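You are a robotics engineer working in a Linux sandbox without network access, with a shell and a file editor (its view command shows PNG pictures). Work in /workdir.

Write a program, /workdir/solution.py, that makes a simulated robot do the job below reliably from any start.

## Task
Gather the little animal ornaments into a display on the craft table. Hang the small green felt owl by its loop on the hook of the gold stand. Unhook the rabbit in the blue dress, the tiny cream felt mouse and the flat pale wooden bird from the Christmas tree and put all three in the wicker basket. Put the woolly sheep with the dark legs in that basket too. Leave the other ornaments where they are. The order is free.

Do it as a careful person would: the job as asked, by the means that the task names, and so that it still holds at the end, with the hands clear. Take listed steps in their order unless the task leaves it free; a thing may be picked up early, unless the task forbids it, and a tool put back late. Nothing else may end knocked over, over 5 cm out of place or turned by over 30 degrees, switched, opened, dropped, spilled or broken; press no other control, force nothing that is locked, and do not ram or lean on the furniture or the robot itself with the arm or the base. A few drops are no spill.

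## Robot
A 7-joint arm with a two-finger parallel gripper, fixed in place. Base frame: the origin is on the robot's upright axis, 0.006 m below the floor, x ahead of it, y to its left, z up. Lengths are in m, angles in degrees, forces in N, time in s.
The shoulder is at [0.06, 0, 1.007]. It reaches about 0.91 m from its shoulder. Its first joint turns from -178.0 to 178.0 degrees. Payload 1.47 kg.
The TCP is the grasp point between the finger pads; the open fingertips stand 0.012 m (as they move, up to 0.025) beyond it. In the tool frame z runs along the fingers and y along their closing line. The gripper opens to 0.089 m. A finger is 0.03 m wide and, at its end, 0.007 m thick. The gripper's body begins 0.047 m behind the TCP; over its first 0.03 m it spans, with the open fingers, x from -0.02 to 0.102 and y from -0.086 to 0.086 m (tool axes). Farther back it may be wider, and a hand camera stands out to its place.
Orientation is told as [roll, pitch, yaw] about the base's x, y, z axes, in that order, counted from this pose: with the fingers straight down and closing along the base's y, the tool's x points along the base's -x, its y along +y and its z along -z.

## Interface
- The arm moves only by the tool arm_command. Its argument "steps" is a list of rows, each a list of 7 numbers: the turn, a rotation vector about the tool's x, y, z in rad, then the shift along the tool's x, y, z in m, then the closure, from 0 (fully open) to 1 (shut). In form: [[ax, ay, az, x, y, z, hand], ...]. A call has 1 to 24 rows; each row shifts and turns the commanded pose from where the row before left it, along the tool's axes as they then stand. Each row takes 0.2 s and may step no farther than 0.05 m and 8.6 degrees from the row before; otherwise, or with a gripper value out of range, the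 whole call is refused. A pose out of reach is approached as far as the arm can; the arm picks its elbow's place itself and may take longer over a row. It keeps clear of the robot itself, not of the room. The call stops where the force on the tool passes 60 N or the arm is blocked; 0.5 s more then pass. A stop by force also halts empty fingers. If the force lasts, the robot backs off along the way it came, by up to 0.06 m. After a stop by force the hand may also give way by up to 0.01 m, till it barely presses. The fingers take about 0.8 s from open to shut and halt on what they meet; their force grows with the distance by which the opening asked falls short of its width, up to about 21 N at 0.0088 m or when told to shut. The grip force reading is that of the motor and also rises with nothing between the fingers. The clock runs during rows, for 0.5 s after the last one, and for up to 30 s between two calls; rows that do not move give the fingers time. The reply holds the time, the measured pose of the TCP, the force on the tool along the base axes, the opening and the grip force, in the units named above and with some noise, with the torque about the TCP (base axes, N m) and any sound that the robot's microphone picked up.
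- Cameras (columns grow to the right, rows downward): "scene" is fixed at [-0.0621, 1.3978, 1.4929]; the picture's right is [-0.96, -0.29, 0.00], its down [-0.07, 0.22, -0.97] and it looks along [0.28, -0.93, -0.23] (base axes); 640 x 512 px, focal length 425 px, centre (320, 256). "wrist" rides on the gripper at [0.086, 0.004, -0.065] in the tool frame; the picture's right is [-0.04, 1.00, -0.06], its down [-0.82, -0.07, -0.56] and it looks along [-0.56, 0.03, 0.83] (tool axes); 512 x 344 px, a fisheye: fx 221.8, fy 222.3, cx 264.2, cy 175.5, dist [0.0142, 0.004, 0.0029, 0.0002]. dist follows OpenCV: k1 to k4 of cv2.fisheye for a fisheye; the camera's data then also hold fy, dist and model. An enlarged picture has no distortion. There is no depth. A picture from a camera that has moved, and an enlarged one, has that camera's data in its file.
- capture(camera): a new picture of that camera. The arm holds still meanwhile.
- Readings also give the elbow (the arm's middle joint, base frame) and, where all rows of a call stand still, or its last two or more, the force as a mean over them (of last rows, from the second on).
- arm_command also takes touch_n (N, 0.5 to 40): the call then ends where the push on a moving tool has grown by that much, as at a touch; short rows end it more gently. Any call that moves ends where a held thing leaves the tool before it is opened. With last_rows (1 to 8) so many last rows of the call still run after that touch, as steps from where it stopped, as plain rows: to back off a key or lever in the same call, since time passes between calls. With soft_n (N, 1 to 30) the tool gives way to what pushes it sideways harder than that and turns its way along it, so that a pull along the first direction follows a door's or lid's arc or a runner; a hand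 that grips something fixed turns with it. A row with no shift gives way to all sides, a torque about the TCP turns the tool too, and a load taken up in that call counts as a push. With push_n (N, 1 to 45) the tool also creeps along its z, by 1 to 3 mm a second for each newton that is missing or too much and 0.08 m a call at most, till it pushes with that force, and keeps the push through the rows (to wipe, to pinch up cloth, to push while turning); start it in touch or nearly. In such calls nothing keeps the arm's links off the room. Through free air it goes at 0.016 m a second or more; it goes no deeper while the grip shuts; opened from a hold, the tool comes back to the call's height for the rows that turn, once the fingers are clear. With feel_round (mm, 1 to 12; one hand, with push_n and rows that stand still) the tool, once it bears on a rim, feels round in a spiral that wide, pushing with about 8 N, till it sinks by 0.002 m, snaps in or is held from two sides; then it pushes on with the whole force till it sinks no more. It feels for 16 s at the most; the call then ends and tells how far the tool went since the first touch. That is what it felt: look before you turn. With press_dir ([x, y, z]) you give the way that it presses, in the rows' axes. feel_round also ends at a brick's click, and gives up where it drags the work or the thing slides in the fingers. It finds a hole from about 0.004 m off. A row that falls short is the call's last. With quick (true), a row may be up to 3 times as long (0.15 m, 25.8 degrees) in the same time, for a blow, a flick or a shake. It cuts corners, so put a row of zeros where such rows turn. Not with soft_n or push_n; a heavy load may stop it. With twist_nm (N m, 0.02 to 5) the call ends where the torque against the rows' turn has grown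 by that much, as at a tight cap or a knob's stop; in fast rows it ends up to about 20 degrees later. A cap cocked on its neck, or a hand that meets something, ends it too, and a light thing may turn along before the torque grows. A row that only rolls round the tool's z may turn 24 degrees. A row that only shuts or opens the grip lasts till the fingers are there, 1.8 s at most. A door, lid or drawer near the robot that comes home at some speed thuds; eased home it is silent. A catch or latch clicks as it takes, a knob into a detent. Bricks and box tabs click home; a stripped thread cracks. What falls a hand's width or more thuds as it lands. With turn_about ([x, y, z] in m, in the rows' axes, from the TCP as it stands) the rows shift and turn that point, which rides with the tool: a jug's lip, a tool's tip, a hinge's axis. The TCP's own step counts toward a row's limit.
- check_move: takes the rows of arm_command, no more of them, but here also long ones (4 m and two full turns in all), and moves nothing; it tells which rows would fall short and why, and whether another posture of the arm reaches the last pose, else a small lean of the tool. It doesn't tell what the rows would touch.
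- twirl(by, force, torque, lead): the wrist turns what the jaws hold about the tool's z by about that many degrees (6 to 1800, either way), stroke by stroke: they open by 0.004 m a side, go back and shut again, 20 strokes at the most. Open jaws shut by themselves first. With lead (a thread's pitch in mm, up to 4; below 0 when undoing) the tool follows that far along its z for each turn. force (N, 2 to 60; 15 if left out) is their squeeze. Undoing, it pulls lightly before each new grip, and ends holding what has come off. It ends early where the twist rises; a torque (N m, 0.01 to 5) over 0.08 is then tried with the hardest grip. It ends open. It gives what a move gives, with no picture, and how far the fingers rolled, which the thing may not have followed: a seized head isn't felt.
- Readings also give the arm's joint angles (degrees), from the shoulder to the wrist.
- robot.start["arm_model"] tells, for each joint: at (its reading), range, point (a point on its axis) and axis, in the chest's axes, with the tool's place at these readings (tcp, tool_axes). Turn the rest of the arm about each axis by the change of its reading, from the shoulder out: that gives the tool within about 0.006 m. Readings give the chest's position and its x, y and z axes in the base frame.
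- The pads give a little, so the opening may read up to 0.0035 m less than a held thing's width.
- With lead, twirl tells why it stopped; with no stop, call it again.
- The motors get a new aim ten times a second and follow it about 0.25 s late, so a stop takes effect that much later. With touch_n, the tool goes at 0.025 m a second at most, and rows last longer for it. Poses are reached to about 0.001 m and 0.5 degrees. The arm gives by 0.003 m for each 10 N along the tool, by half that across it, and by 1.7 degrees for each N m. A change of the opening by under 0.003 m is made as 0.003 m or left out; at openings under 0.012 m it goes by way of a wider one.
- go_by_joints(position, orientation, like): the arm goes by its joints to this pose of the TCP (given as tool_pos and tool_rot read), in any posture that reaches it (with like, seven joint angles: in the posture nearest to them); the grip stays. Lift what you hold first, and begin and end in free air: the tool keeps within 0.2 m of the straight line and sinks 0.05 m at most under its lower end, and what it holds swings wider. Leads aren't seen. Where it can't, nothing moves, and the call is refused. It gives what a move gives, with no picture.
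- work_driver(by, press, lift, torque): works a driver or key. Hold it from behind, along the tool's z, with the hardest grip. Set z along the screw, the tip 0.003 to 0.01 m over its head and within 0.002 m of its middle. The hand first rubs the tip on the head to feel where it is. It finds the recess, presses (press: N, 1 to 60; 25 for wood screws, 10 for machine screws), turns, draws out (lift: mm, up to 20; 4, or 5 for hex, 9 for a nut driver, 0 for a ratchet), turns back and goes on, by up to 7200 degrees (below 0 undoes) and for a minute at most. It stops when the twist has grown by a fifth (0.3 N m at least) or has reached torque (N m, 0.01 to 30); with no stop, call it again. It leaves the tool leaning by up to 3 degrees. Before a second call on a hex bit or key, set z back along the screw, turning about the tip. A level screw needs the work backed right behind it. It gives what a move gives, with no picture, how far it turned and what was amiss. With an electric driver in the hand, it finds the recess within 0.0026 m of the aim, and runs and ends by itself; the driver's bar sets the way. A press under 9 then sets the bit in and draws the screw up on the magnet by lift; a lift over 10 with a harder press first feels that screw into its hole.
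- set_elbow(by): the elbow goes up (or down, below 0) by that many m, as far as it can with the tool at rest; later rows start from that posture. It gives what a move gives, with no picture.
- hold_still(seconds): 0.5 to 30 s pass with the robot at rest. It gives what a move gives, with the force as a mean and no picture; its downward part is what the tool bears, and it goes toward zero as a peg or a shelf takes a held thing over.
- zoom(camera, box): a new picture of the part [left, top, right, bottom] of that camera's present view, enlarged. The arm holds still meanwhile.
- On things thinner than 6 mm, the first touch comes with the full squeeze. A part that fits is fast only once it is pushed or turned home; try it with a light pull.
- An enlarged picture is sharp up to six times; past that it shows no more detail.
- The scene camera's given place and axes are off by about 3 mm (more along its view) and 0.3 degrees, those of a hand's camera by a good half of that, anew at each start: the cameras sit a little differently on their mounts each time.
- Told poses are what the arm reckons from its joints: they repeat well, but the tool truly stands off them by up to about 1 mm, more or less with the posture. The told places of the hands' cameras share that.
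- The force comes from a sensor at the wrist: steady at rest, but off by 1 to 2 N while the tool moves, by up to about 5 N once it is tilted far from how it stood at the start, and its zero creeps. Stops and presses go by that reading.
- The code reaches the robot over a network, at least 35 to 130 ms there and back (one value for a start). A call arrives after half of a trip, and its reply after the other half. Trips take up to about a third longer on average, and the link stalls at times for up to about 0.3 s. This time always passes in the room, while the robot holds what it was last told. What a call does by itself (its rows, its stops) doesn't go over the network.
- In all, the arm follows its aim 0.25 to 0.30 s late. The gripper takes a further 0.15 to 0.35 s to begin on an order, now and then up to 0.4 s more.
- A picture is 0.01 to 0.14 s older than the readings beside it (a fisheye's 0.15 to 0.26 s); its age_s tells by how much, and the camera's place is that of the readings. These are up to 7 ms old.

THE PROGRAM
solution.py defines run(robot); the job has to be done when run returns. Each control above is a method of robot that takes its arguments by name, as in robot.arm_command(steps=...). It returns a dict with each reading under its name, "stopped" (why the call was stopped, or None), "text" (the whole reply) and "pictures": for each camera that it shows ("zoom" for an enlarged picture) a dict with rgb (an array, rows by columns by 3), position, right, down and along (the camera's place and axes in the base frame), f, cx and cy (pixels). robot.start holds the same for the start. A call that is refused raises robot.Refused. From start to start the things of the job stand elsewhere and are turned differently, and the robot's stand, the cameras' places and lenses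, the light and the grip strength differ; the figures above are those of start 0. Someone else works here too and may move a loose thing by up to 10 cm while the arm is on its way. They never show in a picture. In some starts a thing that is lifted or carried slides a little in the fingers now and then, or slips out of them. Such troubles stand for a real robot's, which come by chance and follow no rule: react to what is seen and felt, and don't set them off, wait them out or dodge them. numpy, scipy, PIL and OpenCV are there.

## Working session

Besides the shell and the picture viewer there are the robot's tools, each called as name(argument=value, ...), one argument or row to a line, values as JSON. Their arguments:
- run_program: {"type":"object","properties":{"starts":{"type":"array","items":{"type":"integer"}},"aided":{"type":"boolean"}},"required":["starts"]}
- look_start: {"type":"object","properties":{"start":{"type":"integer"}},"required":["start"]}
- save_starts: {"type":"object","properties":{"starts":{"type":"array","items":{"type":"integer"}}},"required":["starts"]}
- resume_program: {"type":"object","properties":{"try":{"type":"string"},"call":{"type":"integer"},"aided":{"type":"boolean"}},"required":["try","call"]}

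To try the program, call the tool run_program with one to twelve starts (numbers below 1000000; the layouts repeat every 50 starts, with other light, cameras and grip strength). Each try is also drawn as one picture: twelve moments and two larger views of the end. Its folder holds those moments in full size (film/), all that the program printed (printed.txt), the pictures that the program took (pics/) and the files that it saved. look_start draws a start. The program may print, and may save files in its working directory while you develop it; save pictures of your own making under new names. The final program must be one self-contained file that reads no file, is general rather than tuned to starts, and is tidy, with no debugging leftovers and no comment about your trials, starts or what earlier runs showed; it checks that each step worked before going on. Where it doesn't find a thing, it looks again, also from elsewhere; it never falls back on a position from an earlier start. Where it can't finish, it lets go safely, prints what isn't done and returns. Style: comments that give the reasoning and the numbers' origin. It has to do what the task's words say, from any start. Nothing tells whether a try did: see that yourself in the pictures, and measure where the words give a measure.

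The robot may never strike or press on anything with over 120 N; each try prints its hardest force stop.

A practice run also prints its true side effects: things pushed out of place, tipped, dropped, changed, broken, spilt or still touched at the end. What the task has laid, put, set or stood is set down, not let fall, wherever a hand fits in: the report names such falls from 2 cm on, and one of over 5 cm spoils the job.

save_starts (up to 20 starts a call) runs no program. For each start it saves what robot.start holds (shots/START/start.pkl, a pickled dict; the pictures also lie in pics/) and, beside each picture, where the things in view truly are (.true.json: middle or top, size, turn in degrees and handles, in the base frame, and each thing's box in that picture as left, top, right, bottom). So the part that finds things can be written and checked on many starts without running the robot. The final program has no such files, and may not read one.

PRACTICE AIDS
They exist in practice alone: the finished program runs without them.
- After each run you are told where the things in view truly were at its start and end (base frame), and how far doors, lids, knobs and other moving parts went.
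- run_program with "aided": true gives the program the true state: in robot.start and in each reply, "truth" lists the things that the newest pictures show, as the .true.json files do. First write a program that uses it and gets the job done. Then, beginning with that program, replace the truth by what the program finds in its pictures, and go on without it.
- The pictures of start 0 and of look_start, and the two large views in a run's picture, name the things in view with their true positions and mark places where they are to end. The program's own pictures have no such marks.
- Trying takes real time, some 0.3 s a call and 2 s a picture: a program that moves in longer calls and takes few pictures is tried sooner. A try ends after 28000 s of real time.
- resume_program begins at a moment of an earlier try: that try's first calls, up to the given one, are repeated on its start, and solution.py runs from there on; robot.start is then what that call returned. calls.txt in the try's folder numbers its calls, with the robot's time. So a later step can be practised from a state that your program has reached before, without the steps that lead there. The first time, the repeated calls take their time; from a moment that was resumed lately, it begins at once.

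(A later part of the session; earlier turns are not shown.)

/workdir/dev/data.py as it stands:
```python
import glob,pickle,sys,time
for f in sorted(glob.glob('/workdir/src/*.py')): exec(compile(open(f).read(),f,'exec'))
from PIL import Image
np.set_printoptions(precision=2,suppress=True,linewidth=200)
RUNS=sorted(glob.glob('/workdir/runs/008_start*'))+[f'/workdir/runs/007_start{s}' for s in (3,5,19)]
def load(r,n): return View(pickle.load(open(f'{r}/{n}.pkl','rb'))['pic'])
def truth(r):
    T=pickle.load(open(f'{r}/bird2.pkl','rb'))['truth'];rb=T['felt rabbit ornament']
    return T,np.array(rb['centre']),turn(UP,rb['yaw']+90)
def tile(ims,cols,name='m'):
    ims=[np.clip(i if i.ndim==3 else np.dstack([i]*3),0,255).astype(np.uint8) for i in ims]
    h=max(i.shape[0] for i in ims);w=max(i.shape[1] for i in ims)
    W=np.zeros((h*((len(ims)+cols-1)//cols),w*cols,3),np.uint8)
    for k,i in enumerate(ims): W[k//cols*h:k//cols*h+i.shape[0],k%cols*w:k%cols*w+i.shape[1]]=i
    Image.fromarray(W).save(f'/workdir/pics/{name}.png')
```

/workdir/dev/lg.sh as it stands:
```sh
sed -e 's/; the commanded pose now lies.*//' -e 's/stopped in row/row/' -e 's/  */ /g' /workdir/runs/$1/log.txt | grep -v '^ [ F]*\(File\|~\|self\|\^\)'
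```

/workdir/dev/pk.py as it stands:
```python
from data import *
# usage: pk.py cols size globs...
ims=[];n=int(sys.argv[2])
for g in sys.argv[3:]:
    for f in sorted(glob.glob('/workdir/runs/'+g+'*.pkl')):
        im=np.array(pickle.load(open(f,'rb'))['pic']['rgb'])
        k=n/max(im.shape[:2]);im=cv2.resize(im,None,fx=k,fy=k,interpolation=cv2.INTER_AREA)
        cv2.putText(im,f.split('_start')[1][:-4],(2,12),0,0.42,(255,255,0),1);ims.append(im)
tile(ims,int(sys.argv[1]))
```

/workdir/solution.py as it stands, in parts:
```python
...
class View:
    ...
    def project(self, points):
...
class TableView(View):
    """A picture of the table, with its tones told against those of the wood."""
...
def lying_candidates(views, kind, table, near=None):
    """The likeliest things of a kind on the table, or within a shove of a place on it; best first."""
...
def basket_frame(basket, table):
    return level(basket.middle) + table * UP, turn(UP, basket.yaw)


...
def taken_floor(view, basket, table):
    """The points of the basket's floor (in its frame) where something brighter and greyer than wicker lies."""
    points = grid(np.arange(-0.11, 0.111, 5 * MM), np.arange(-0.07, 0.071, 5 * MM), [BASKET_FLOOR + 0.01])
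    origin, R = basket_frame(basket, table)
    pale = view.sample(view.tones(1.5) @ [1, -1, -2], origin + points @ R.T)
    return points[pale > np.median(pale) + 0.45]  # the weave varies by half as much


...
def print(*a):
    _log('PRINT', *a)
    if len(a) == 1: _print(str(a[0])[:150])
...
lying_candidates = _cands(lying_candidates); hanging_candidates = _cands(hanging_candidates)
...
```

View /workdir/runs/041_start373/film.png

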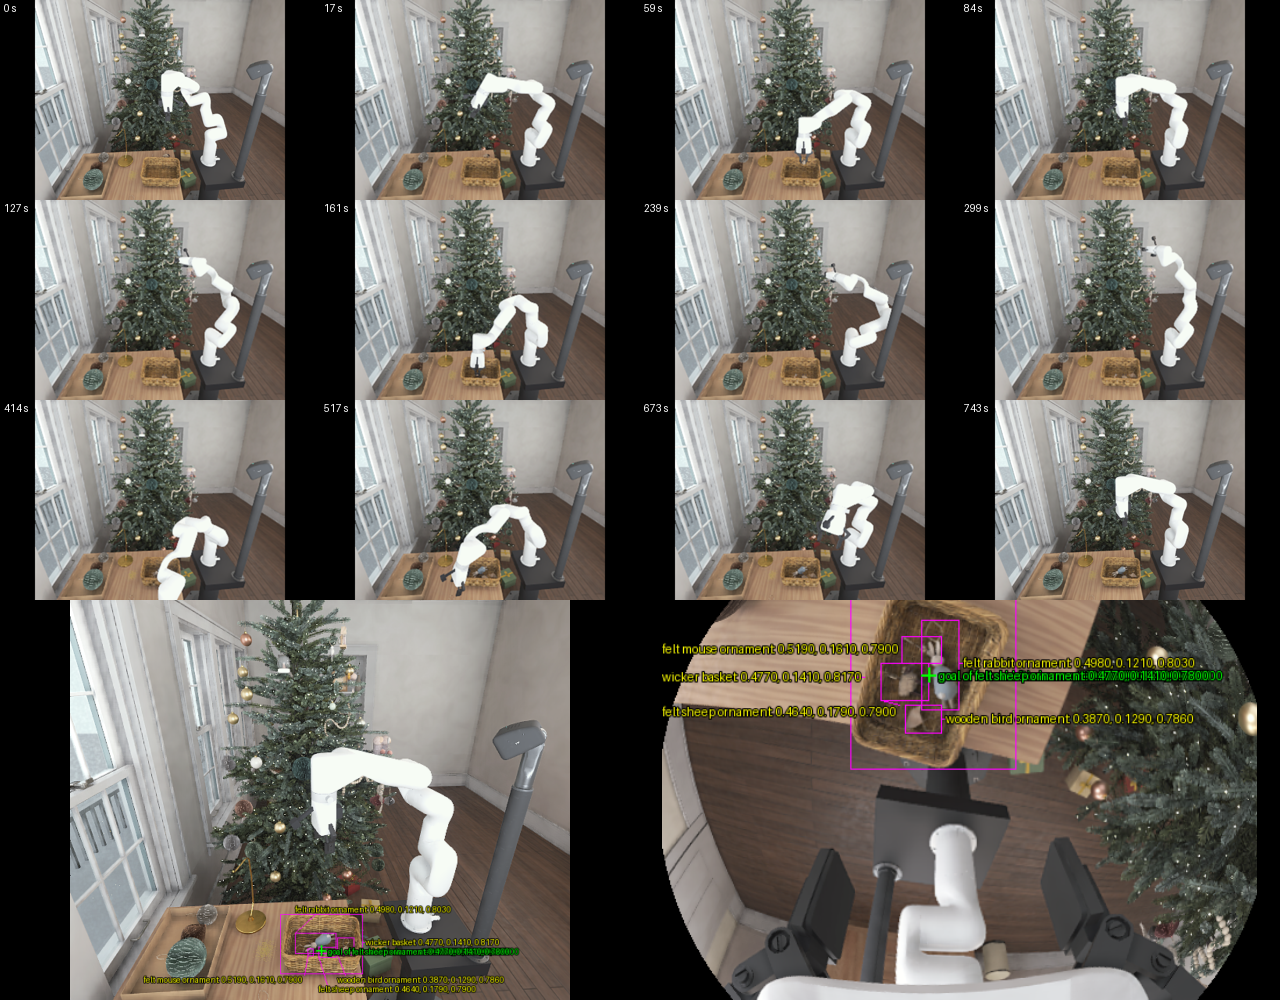

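```bash
cd /workdir/dev; ls ../runs/041_start373/*look_at_animal* ../runs/041_start372/0[0-9]*look_at_animal*; python3 pk.py 3 420 '../runs/041_start373/22*look_at_animal*' '../runs/041_start373/016*' '../runs/041_start372/06*look_at_animal*' '../runs/041_start372/067*'
```

```text
../runs/041_start372/022_look_at_animal_w.pkl
../runs/041_start372/024_look_at_animal_w.pkl
../runs/041_start372/063_look_at_animal_w.pkl
../runs/041_start372/065_look_at_animal_w.pkl
../runs/041_start372/087_look_at_animal_w.pkl
../runs/041_start372/089_look_at_animal_w.pkl
../runs/041_start373/022_look_at_animal_w.pkl
../runs/041_start373/024_look_at_animal_w.pkl
../runs/041_start373/221_look_at_animal_w.pkl
../runs/041_start373/223_look_at_animal_w.pkl
../runs/041_start373/263_look_at_animal_w.pkl
../runs/041_start373/265_look_at_animal_w.pkl
../runs/041_start373/267_look_at_animal_w.pkl
../runs/041_start373/269_look_at_animal_w.pkl
../runs/041_start373/278_look_at_animal_w.pkl
../runs/041_start373/280_look_at_animal_w.pkl
../runs/041_start373/282_look_at_animal_w.pkl
../runs/041_start373/284_look_at_animal_w.pkl
../runs/041_start373/286_look_at_animal_w.pkl
../runs/041_start373/288_look_at_animal_w.pkl
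../runs/041_start373/300_look_at_animal_w.pkl
../runs/041_start373/302_look_at_animal_w.pkl
../runs/041_start373/304_look_at_animal_w.pkl
../runs/041_start373/306_look_at_animal_w.pkl
../runs/041_start373/308_look_at_animal_w.pkl
../runs/041_start373/310_look_at_animal_w.pkl
../runs/041_start373/331_look_at_animal_w.pkl
../runs/041_start373/333_look_at_animal_w.pkl
../runs/041_start373/335_look_at_animal_w.pkl
../runs/041_start373/337_look_at_animal_w.pkl
../runs/041_start373/339_look_at_animal_w.pkl
../runs/041_start373/341_look_at_animal_w.pkl
../runs/041_start373/353_look_at_animal_w.pkl
../runs/041_start373/355_look_at_animal_w.pkl
../runs/041_start373/357_look_at_animal_w.pkl
../runs/041_start373/359_look_at_animal_w.pkl
../runs/041_start373/361_look_at_animal_w.pkl
../runs/041_start373/363_look_at_animal_w.pkl
../runs/041_start373/384_look_at_animal_w.pkl
../runs/041_start373/386_look_at_animal_w.pkl
../runs/041_start373/388_look_at_animal_w.pkl
../runs/041_start373/390_look_at_animal_w.pkl
../runs/041_start373/392_look_at_animal_w.pkl
../runs/041_start373/394_look_at_animal_w.pkl
../runs/041_start373/406_look_at_animal_w.pkl
../runs/041_start373/408_look_at_animal_w.pkl
../runs/041_start373/410_look_at_animal_w.pkl
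../runs/041_start373/412_look_at_animal_w.pkl
../runs/041_start373/414_look_at_animal_w.pkl
../runs/041_start373/416_look_at_animal_w.pkl
../runs/041_start373/437_look_at_animal_w.pkl
../runs/041_start373/439_look_at_animal_w.pkl
../runs/041_start373/441_look_at_animal_w.pkl
../runs/041_start373/443_look_at_animal_w.pkl
../runs/041_start373/445_look_at_animal_w.pkl
../runs/041_start373/447_look_at_animal_w.pkl
../runs/041_start373/459_look_at_animal_w.pkl
../runs/041_start373/461_look_at_animal_w.pkl
../runs/041_start373/463_look_at_animal_w.pkl
../runs/041_start373/465_look_at_animal_w.pkl
../runs/041_start373/467_look_at_animal_w.pkl
../runs/041_start373/469_look_at_animal_w.pkl
```

View /workdir/pics/m.png

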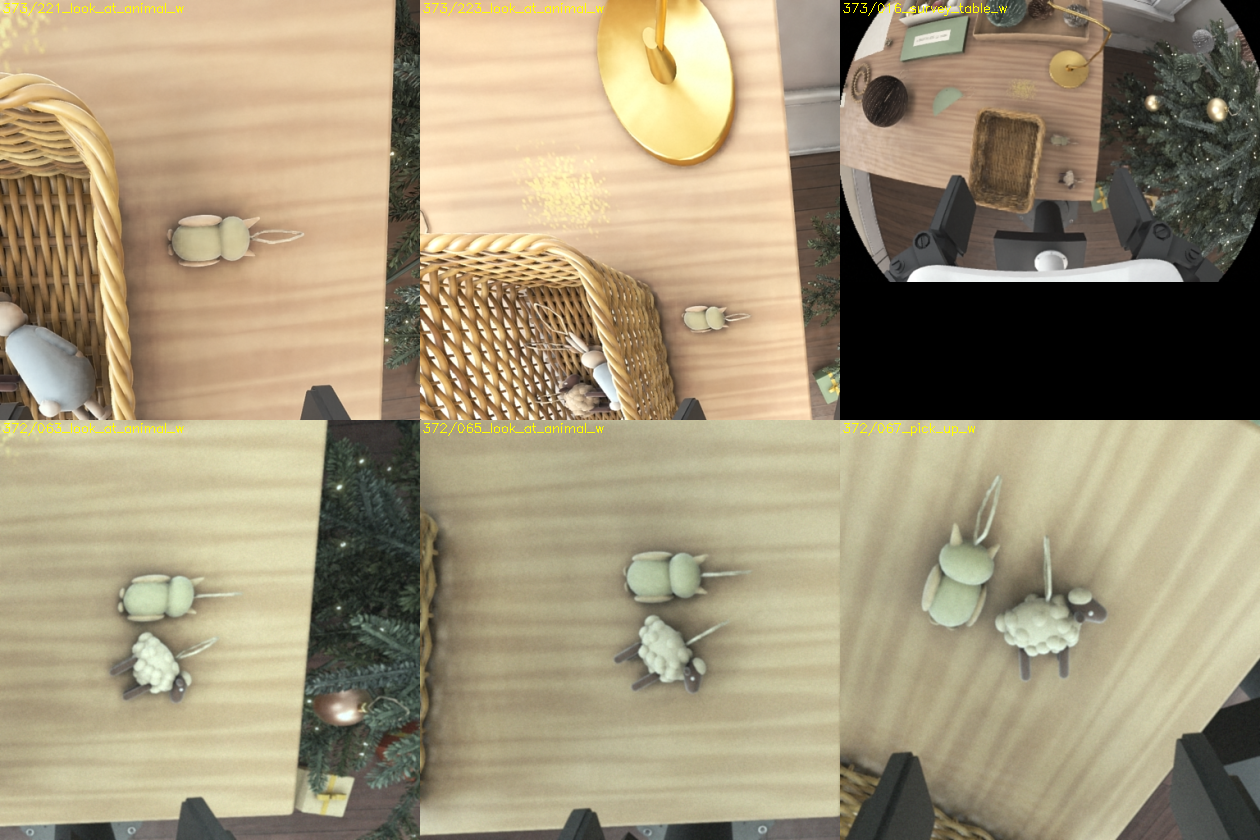

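```bash
cd /workdir; cat src/c_table.py
```

```text
# ----------------------------------------------------------------------------
# Seeing the things on the table
# ----------------------------------------------------------------------------


class TableView(View):
    """A picture of the table, with its tones told against those of the wood."""

    def __init__(self, picture):
        super().__init__(picture)
        # The table top is by far the largest bright, warm surface in view. Warmth is capped, or the
        # gold foot would outshine it; the lowest rows show the hand.
        red, _, blue = np.moveaxis(blur(self.rgb, 2), -1, 0)
        warmth = np.minimum(1.3 * red - blue, 0.55 * red)
        warmth[-len(warmth) // 5:] = 0
        tones = self.tones()
        coarseness = np.log(blur(np.abs(tones[..., 0] - blur(tones[..., 0], 1.2)), 2) + 0.002)
        tones = np.dstack([tones, coarseness])
        tones -= np.median(tones[warmth > 0.7 * np.percentile(warmth, 95)], 0)
        self.gold = tones[..., 2]
        # A tint is brightness, redness, yellowness and coarseness, scaled to a like spread on bare wood.
        self.tint = tones * np.float32([0.2, 1, 1, 0.08])
        self.wood = np.abs(blur(self.tint[..., :3], 1)).max(2) < 0.07


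def table_places(height, spacing):
    """A level grid over what the arm reaches ahead of it and to its sides."""
    places = grid(np.arange(-0.25, 1.05, spacing), np.arange(-1, 1, spacing), [height])
    return places[np.abs(np.linalg.norm(places[:, :2], axis=1) - 0.66) < 0.39]


def table_height(views):
    """The height at which the wood's grain and outline agree between the views."""
    details = []
    for view in views:
        bright = cv2.erode(np.uint8(view.tint[..., 0] > -0.07), np.ones((7, 7)))
        detail = (blur(view.tint, 0.7) - blur(view.tint, 3)) * [3, 1, 1, 0]
        details.append(np.clip(detail, -0.02, 0.02) * (bright * (blur(view.wood, 15) > 0.4))[..., None])

    def agreement(height):
        seen = np.array([v.sample(d, table_places(height, 4 * MM)) for v, d in zip(views, details)])
        return (seen.sum(0)**2).sum() / ((seen**2).sum() + 1e-9)

    rough = max(np.arange(0.6, 0.95, 8 * MM), key=agreement)
    return float(max(rough + MM * np.arange(-8, 9), key=agreement))


class Pattern:
    """How a thing looks from above: patches of tint, with a margin of bare wood around them.

    Each patch is (x, y, half length, half width) in mm and a tint. `height` is that of its widest
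    outline over the table; `squareness` is 2 for ellipses and more for rounded boxes.
    """

    def __init__(self, patches, height, spacing, squareness=2):
        self.height = height
        self.hue = np.multiply(patches[0][1], [0, 1, 1, 1])  # what is left of its main tint in any shade
        self.radius = MM * min(patches[0][0][2:])
        steps = spacing * np.arange(-40, 41)
        points = grid(steps, steps, [0]) @ turn(UP, 17)  # askew, so no row runs along an edge
        tints, used = np.zeros((len(points), 4)), np.zeros(len(points), bool)
        for patch, tint in patches:
            offsets, halves = points[:, :2] - MM * np.array(patch[:2]), MM * np.array(patch[2:])
            tints[np.linalg.norm(offsets / halves, squareness, axis=1) < 1] = tint
            used |= np.linalg.norm(offsets / (halves + 3 * spacing), squareness, axis=1) < 1
        self.points, self.inside = points[used], tints[used].any(1)
        self.middle, self.length = self.points[self.inside].mean(0), np.ptp(self.points[self.inside], axis=0).max()
        sides = (unit(self.points - self.middle + 1e-9) @ heading(np.arange(0.0, 360, 20)).T > 0.9)
        sides[self.inside] = False
        self.sides = np.float32(sides / sides.sum(0))  # weights that average the margin sector by sector
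        # Tints far outside the pattern's own belong to the floor or the tree, and must not dominate.
        slack = 0.3 * np.ptp(tints, axis=0)
        self.lowest, self.highest = np.float32([tints.min(0) - slack, tints.max(0) + slack])
        self.slopes = np.float32(np.linalg.qr(self.points + UP)[0])
        self.tints = self.evened(np.float32(tints[used]))

    def evened(self, tints):
        """Tints without their mean and without any steady slope, such as the edge of a shadow gives."""
        return tints - self.slopes @ (self.slopes.T @ tints)

    def spill(self, tints):
        """How far the hue goes on past the outline on its worst side: about 1 on the tip of a larger thing."""
        hue = tints @ np.float32(self.hue)
        sides = hue @ self.sides
        wood = np.median(sides, 1)
        return (sides.max(1) - wood) / np.maximum(hue[:, self.inside].mean(1) - wood, 1e-6)

    def likeness(self, views, positions, rotations):
        """Correlation with the pictures, 1 at best; contrasts as faint as the grain count little."""
        points, values = placed(self.points, positions, rotations), []
        for view in views:
            tints = view.sample(view.tint, points)
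            seen = self.evened(np.clip(tints, self.lowest, self.highest))
            spread = np.sqrt(((seen**2).mean((1, 2)) + 0.015**2) * (self.tints**2).mean())
            # Wicker and gold share their hue with the floor beyond the table's edge.
            doubt = 0.4 * ramp(self.spill(tints), 0.8, 1.2) if self.hue[2] < 0 else 0
            values.append((seen * self.tints).mean((1, 2)) / spread * (1 - doubt))
        # The two best views count: the hand or the basket may hide a thing from the others.
        return np.sort(values, 0)[-2:].mean(0)


# Tints as measured against the wood. The animals lie with the knot at the origin and the loop along x.
GREEN_FELT, WING = (0.06, -0.13, -0.02, 0), (0.05, -0.07, -0.04, 0)
WOOL, DARK_FELT = (0.08, -0.10, -0.08, 0), (-0.07, 0, -0.15, 0)
CREAM, BLUE_FELT = (0.04, -0.09, -0.13, 0), (0.04, -0.2, -0.26, 0)
WICKER, GOLD = (-0.03, 0, 0.09, 0.09), (0, -0.05, 0.25, 0)
PATTERNS = {
    "owl": Pattern([((-33, 0, 17.5, 12), GREEN_FELT), ((-11.5, 0, 11, 13.7), GREEN_FELT),
                    ((-31, 13.5, 13, 3), WING), ((-31, -13.5, 13, 3), WING)], 15 * MM, 2.5 * MM),
    "sheep": Pattern([((-17, 4, 16, 23), WOOL), ((-13, 25, 5, 5), WOOL), ((-11, -21, 6, 9), DARK_FELT),
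                      ((-41, -6, 9, 3.5), DARK_FELT), ((-41, 16, 9, 3.5), DARK_FELT)], 15 * MM, 3 * MM),
    "mouse": Pattern([((-25, 0, 12, 7), CREAM), ((-5, 0, 7, 5.5), CREAM)], 10 * MM, 2 * MM),
    "bird": Pattern([((-20, 0, 10, 22), CREAM), ((-10, -2, 8, 10), CREAM), ((-25, -19, 5, 8), CREAM),
                     ((-17, 22, 4, 8), CREAM)], 4 * MM, 2.5 * MM),
    "rabbit": Pattern([((-84, 0, 25, 21), BLUE_FELT), ((-62, 0, 19, 16), BLUE_FELT), ((-33, 0, 10, 11), CREAM),
                       ((-12, 0, 12, 7), CREAM), ((-119, 0, 10, 9), CREAM)], 20 * MM, 4 * MM),
    "basket": Pattern([((0, 0, 134, 97), WICKER)], 88 * MM, 9 * MM, squareness=7),
    "foot": Pattern([((0, 0, 58, 58), GOLD)], 6 * MM, 6 * MM),
}


class Lying(NamedTuple):
    likeness: float
    middle: np.ndarray
    yaw: float
    origin: np.ndarray


def fit_lying(views, kind, middle):
    """A thing near a guess at its middle, fitted both ways round: the likelier way first."""
    pattern = PATTERNS[kind]

    def pose(rows):
        # The last parameter's sign tells which side is up.
        R = turn(UP, rows[:, 3]) @ turn(X, 180 * (rows[:, 4] < 0))
        return rows[:, :3] - R @ pattern.middle, R

    def score(rows):
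        return pattern.likeness(views, *pose(rows))

    # Only several views can tell the height.
    reach, rise = 0.12 * pattern.length, 4 * MM if len(views) > 1 else 0
    rows = np.append(middle, [0, 0]) + grid([0], [0], [0], np.arange(0, 360, 20), [-1, 1])
    rough, _ = climb(score, rows, [reach, reach, rise, 10, 0], rounds=4, samples=150)
    fits = []
    for yaw in rough[3], rough[3] + 180:
        sides = [climb(score, [*rough[:3], yaw, side], [reach / 2, reach / 2, rise, 5, 0], rounds=5, samples=50)
                 for side in (-1, 1)]
        best, likeness = max(sides, key=lambda side: side[1])
        fits.append(Lying(likeness, best[:3], best[3], pose(best[None])[0][0]))
    return sorted(fits, key=lambda fit: -fit.likeness)


def lying_candidates(views, kind, table, near=None):
    """The likeliest things of a kind on the table, or within a shove of a place on it; best first."""
    pattern = PATTERNS[kind]
    places = table_places(table + pattern.height, max(5 * MM, pattern.radius / 6))
    if near is not None:
        places = places[np.linalg.norm(level(places - near), axis=1) < 0.14]
    ring = pattern.radius * heading(np.arange(0.0, 360, 30))
    inner, outer = places[:, None] + 0.6 * ring[::3], places[:, None] + ring * (1.3 + 0.02 / pattern.radius)
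    # A cheap first sieve: the right hue in the middle, and wood rather than that hue around it.
    merits = []
    for view in views:
        hue = np.clip(view.tint @ pattern.hue / (pattern.hue @ pattern.hue), 0, 0.8)
        merits.append((view.sample(hue, inner).mean(1) - view.sample(hue, outer).mean(1))
                      * np.sqrt(view.sample(view.wood, outer).mean(1)))
    chosen = best_apart(places, np.sort(merits, 0)[-2:].mean(0), 0.03 + pattern.radius, 6 if near is None else 3)
    fits = [fit_lying(views, kind, places[i])[0] for i in chosen]
    return sorted(fits, key=lambda fit: -fit.likeness)


# The stand's 6 mm rod from its upturned tip down to the middle of its foot, with the hook along x.
ROD = MM * np.array([(76, 0, 306), (65.5, 0, 298), (-11, 0, 298), (-41, 0, 287), (-48, 0, 183),
                     (-35, 0, 70), (0, 0, 15)])
ROD_THICKNESS = 6 * MM


def rod_score(views, feet, yaws):
    """The share of the stand's upper half that shows as a line yellower than what lies behind it."""
    points, directions = along_polyline(ROD[:5], 6 * MM)
    R = turn(UP, yaws)
    points, directions = placed(points, feet, R), placed(directions, 0 * feet, R)
    return np.mean([np.tanh(line_contrast(v, v.gold, points, directions, 0.7 * ROD_THICKNESS) / 0.15)
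                    .clip(0).mean(1) for v in views], 0)


class Stand:
    """The gold stand, fitted near a guess at its foot."""

    def __init__(self, views, foot):
        def score(rows):
            return rod_score(views, rows[:, :3], rows[:, 3])

        steps = MM * np.arange(-16, 17, 4)
        rows = np.append(foot, 0) + grid(steps, steps, steps[3:-3], np.arange(0, 360, 5))
        best, self.score = climb(score, rows[np.argsort(-score(rows))[:8]], [3 * MM] * 3 + [3])
        self.foot, self.yaw = best[:3], best[3]
        self.out = heading(self.yaw)
        self.tip, self.bend = self.foot + ROD[:2] @ turn(UP, self.yaw).T

    def offset_in(self, view):
        """Where an enlarged view shows the stand, against where it was measured; and how clearly.

        The whole outline is matched, ends and all: seen along its hook, the stand is one straight line.
        """
        width = view.pixels(ROD_THICKNESS, self.tip)
        corners = view.project(self.foot + ROD @ turn(UP, self.yaw).T)
        rod = cv2.polylines(np.zeros_like(view.gold), [np.int32(corners)], False, 1, round(width))
        gold = ramp(view.gold - np.median(view.gold), 0.1, 0.4)
        rod, gold = (blur(image, 0.2 * width) - blur(image, width) for image in (rod, gold))
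        # The search goes three times as far as the fixed camera's usual error. The outline's top is never cut off.
        margin = round(4 * width)
        match = cv2.matchTemplate(np.pad(gold, ((margin, 0), (0, 0))), rod[:-margin, margin:-margin],
                                  cv2.TM_CCORR_NORMED)
        _, clarity, _, corner = cv2.minMaxLoc(match)
        return view.axes[:, :2] @ np.subtract(corner, margin) * ROD_THICKNESS / width, clarity
```

```bash
cd /workdir; cat runs/041_start360/printed.txt; cat dev/x11.py; cat dev/tail.py; cat build.sh; cd dev; ls ../runs/041_start360/*look_at_basket* | head -8; python3 pk.py 3 420 $(ls ../runs/041_start360/*look_at_basket* | head -6)
```

```text
The mouse: it was not seen in the basket.
The mouse: the mouse was not seen on the table.
The mouse: the mouse was not seen on the table.
The mouse: the mouse was not seen on the table.
The mouse: the mouse was not seen on the table.
Not done: the mouse.

def _run(robot):
    job = Job(robot); job.table_end = 36.0; job.recover(); _print(job.arm.joints.round(), job.arm.position)


# ---- development only ----
import sys as _sys, pickle as _pickle, traceback as _tb
np.set_printoptions(precision=3, suppress=True, linewidth=200)
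_T = {}
_NAMES = dict(owl='felt owl ornament', sheep='felt sheep ornament', basket='wicker basket', foot='ornament display stand', mouse='felt mouse ornament', rabbit='felt rabbit ornament', bird='wooden bird ornament')
class _Spy:
    def __init__(s, robot):
        s.r = robot; s.start = robot.start; s.Refused = robot.Refused; s.n = 0; s.see(robot.start)
    def see(s, r):
        t = r.get('truth')
        if r.get('tool_pos') is not None: s.last = r
        for x in (t['things'] if isinstance(t, dict) else t or []): _T[x['name']] = x
    def __getattr__(s, name):
        def call(**kw):
            s.n += 1
            st = [f for f in _tb.extract_stack() if f.name not in ('call', 'wait', 'back_out', 'let_go', 'follow', 'move', 'feel', 'swing', 'grip', 'picture', 'close_up', 'place_camera', '<lambda>', '<dictcomp>', '<listcomp>')][-1]
            r = getattr(s.r, name)(**kw); s.see(r)
            if name in ('capture', 'zoom'):
                pic = r['pictures']['zoom' if name == 'zoom' else kw['camera']]
                _pickle.dump(dict(pic=pic, truth=_T, p=s.last['tool_pos'], rot=s.last['tool_rot'], gap=s.last['finger_gap']), open(f"{s.n:03d}_{st.name}_{kw['camera'][0]}.pkl", 'wb'))
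            else:
                extra = [l for l in r['text'].split('\n') if l.split(':')[0] not in ('t', 'tool_pos', 'tool_rot', 'ft_force', 'ft_torque', 'finger_gap', 'grip_force', 'joint angles', 'elbow', 'chest position', 'chest axes', 'mean force', "joints allow a turn about the tool's z of")]
                _log(s.n, f'{st.name}:{st.lineno}', 't%.0f' % r['t'], np.array(r['tool_pos']), np.array(r['joint angles']).round().astype(int), np.array(r['ft_force']).round(1), r['finger_gap'], r['grip_force'], *[e.replace('the force on the tool changed by as much as was asked', 'TOUCH') for e in extra])
            return r
        return call
def _log(*a): _print(*a, file=_LOG)
_print = print
def print(*a):
    _log('PRINT', *a)
    if len(a) == 1: _print(str(a[0])[:150])
def _watch(cls):
    init = cls.__init__
    def wrapped(self, *a, **k):
        init(self, *a, **k)
        if not any(f.name.endswith('_candidates') for f in _tb.extract_stack()): _show(self)
    cls.__init__ = wrapped
def _show(f, tag=''): _log('   FIT', type(f).__name__, tag, *[f'{k}={round(float(v), 2) if isinstance(v, (float, np.floating)) else v}' for k, v in (f._asdict() if hasattr(f, '_asdict') else vars(f)).items() if np.size(v) <= 3 and not isinstance(v, list)])
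for _n in ('Hanging', 'Stand'):
    if _n in globals(): _watch(globals()[_n])
def _cands(fn):
    def wrapped_candidates(*a, **k):
        c = fn(*a, **k)
        for f in c[:2]: _show(f, f'{a[1] if isinstance(a[1], str) else "far"}/{len(a[0])}')
        return c
    return wrapped_candidates
lying_candidates = _cands(lying_candidates); hanging_candidates = _cands(hanging_candidates)
def _fits(fn):
    def wrapped(*a, **k):
        c = fn(*a, **k)
        if not any(f.name.endswith('_candidates') for f in _tb.extract_stack()):
            _show(*((c[0], f'fit:{a[1]}/{len(a[0])}') if isinstance(c, list) else (c, _tb.extract_stack()[-2].name)))
        return c
    return wrapped
fit_lying = _fits(fit_lying); fit_loop = _fits(fit_loop)
_run = run
def run(robot):
    global _LOG
    _LOG = open('log.txt', 'w', buffering=1)
    try: _run(_Spy(robot))
    except Exception: _log(_tb.format_exc()); _print(_tb.format_exc()[-300:])
cd /workdir; cat src/*.py > solution.py; [ "$1" = final ] || cat dev/tail.py $2 >> solution.py; python3 -c "import solution"; wc -l solution.py
../runs/041_start360/021_look_at_basket_w.pkl
../runs/041_start360/042_look_at_basket_w.pkl
../runs/041_start360/044_look_at_basket_w.pkl
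../runs/041_start360/056_look_at_basket_w.pkl
../runs/041_start360/107_look_at_basket_w.pkl
../runs/041_start360/119_look_at_basket_w.pkl
../runs/041_start360/133_look_at_basket_w.pkl
../runs/041_start360/177_look_at_basket_w.pklTraceback (most recent call last):
  File "/workdir/dev/pk.py", line 9, in <module>
    tile(ims,int(sys.argv[1]))
    ~~~~^^^^^^^^^^^^^^^^^^^^^^
  File "/workdir/dev/data.py", line 12, in tile
    h=max(i.shape[0] for i in ims);w=max(i.shape[1] for i in ims)
ValueError: max() iterable argument is empty
```

View /workdir/pics/m.png

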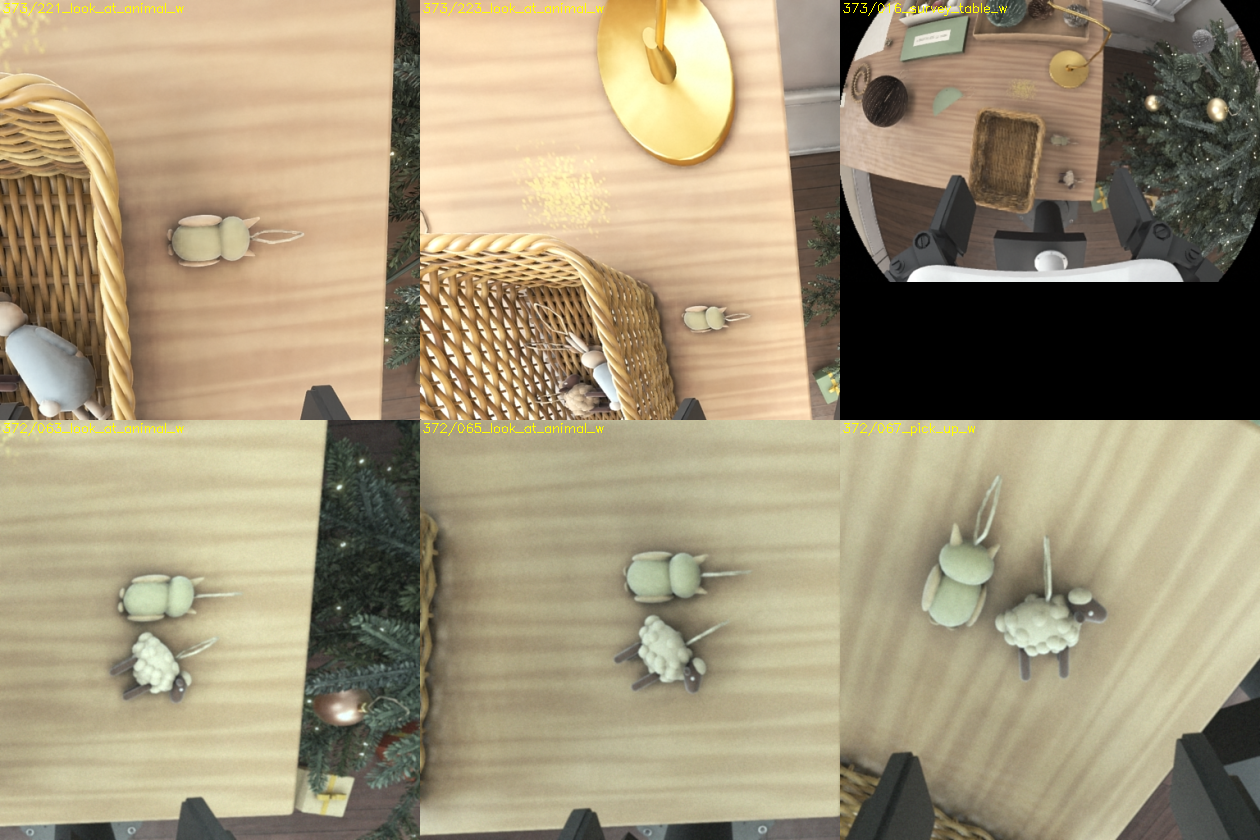

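```bash
cd /workdir/dev; cat pk.py; python3 pk.py 3 420 '../runs/041_start360/056*' '../runs/041_start360/107*' '../runs/041_start360/119*'; sh lg.sh 041_start360 | grep -A22 "^106 " | cut -c1-150
```

```text
from data import *
# usage: pk.py cols size globs...
ims=[];n=int(sys.argv[2])
for g in sys.argv[3:]:
    for f in sorted(glob.glob('/workdir/runs/'+g+'*.pkl')):
        im=np.array(pickle.load(open(f,'rb'))['pic']['rgb'])
        k=n/max(im.shape[:2]);im=cv2.resize(im,None,fx=k,fy=k,interpolation=cv2.INTER_AREA)
        cv2.putText(im,f.split('_start')[1][:-4],(2,12),0,0.42,(255,255,0),1);ims.append(im)
tile(ims,int(sys.argv[1]))
106 look_at_basket:1202 t169 [0.195 0.717 1.028] [ 62 45 17 53 21 69 -15] [ 0.7 0.4 -0.7] 0.0129 28.0
 FIT Lying basket/1 likeness=0.7 middle=[0.234 0.747 0.855] yaw=346.03 origin=[0.234 0.747 0.855]
 FIT Lying basket/1 likeness=0.7 middle=[0.234 0.747 0.855] yaw=165.97 origin=[0.234 0.747 0.855]
108 lay_in_basket:1293 t170 [0.205 0.755 0.956] [79 46 0 60 -2 50 4] [0.9 0. 0.1] 0.0129 27.9
109 lay_in_basket:1295 t173 [0.204 0.753 0.901] [81 48 -2 66 0 42 4] [ 0.2 0.4 -0.3] 0.0125 28.2
110 lay_in_basket:1297 t178 [0.207 0.755 0.804] [80 56 -1 68 0 32 4] [0.3 0.1 0.1] 0.0125 27.6 row 21: TOUCH
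111 lay_in_basket:1305 t180 [0.207 0.754 0.806] [80 56 -1 68 0 32 4] [ 0.2 0.2 -0.5] 0.0125 28.2
112 lay_in_basket:1306 t181 [0.206 0.754 0.806] [80 56 -1 68 -1 32 4] [ 0.3 0.1 -0.1] 0.0182 0.0
113 lay_in_basket:1306 t183 [0.206 0.754 0.806] [80 56 -1 68 -1 32 4] [ 0.3 0.1 -0.3] 0.0231 0.0
114 lay_in_basket:1306 t184 [0.206 0.754 0.806] [80 56 -1 68 -1 32 4] [ 0.3 0.2 -0.1] 0.0287 0.0
115 lay_in_basket:1312 t186 [0.203 0.752 0.901] [80 48 -1 66 -1 42 4] [ 0.4 -0.1 -0.5] 0.029 0.1
116 lay_in_basket:1312 t188 [0.205 0.755 0.956] [79 46 0 60 -1 50 3] [ 0.5 0.2 -0.4] 0.029 0.0
117 lay_in_basket:1313 t190 [0.205 0.755 0.956] [79 46 0 60 -1 49 3] [ 0.5 0. -0.4] 0.0 23.0
118 look_at_basket:1202 t192 [0.194 0.718 1.026] [ 62 45 18 53 20 68 -15] [ 0.6 0.5 -0.2] 0.0888 0.0
 FIT Lying basket/1 likeness=0.69 middle=[0.232 0.746 0.855] yaw=-13.26 origin=[0.232 0.746 0.855]
 FIT Lying basket/1 likeness=0.69 middle=[0.233 0.746 0.855] yaw=166.51 origin=[0.233 0.746 0.855]
PRINT The mouse: it was not seen in the basket.
120 to_table:1124 t195 [0.178 0.402 1.22 ] [ 58 -4 15 79 1 105 -1] [ 0.1 -0.2 0.1] 0.0888 0.1
121 untwist:809 t197 [0.177 0.403 1.22 ] [ 72 -4 2 78 0 105 0] [-0.2 0. 0. ] 0.0888 0.0
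122 to_table:1124 t198 [0.177 0.404 1.22 ] [ 72 -4 2 78 0 105 0] [-0.1 0.1 0. ] 0.0888 0.2
123 untwist:809 t198 [0.177 0.403 1.22 ] [ 72 -4 2 78 0 105 0] [ 0.2 0.1 -0.1] 0.0888 0.1
124 survey_table:1156 t200 [-0.091 0.444 1.251] [ 87 -20 16 101 9 69 -6] [ 0.7 0.4 -0.1] 0.0888 0.0
126 survey_table:1156 t202 [0.007 0.347 1.149] [ 86 -48 7 137 10 61 -9] [1.1 0.6 0.1] 0.0888 0.1
```

```bash
cd /workdir/dev; cat > t_bk.py <<'E'
from data import *
import sys; sys.path.insert(0,'/workdir')
import solution as S
S._LOG=open('/dev/null','w')
ims=[]
for n in ('056','107','119'):
    d=pickle.load(open(glob.glob(f'/workdir/runs/041_start360/{n}*.pkl')[0],'rb'))
    v=S.TableView(d['pic']); table=0.765
    b=S.lying_candidates([v],'basket',table,np.array([0.233,0.746,0.855]))[0]
    pts=S.taken_floor(v,b,table); o,R=S.basket_frame(b,table)
    im=cv2.resize(np.array(d['pic']['rgb']),None,fx=2,fy=2,interpolation=cv2.INTER_CUBIC)
    for p in v.project(o+pts@R.T): cv2.circle(im,(int(2*p[0]),int(2*p[1])),1,(255,0,0),-1)
    c=(2*v.project(o)).astype(int); ims.append(im[max(c[1]-210,0):c[1]+210,max(c[0]-260,0):c[0]+260]); print(len(pts))
tile(ims,3)
E
python3 t_bk.py
```

```text
60
76
67
```

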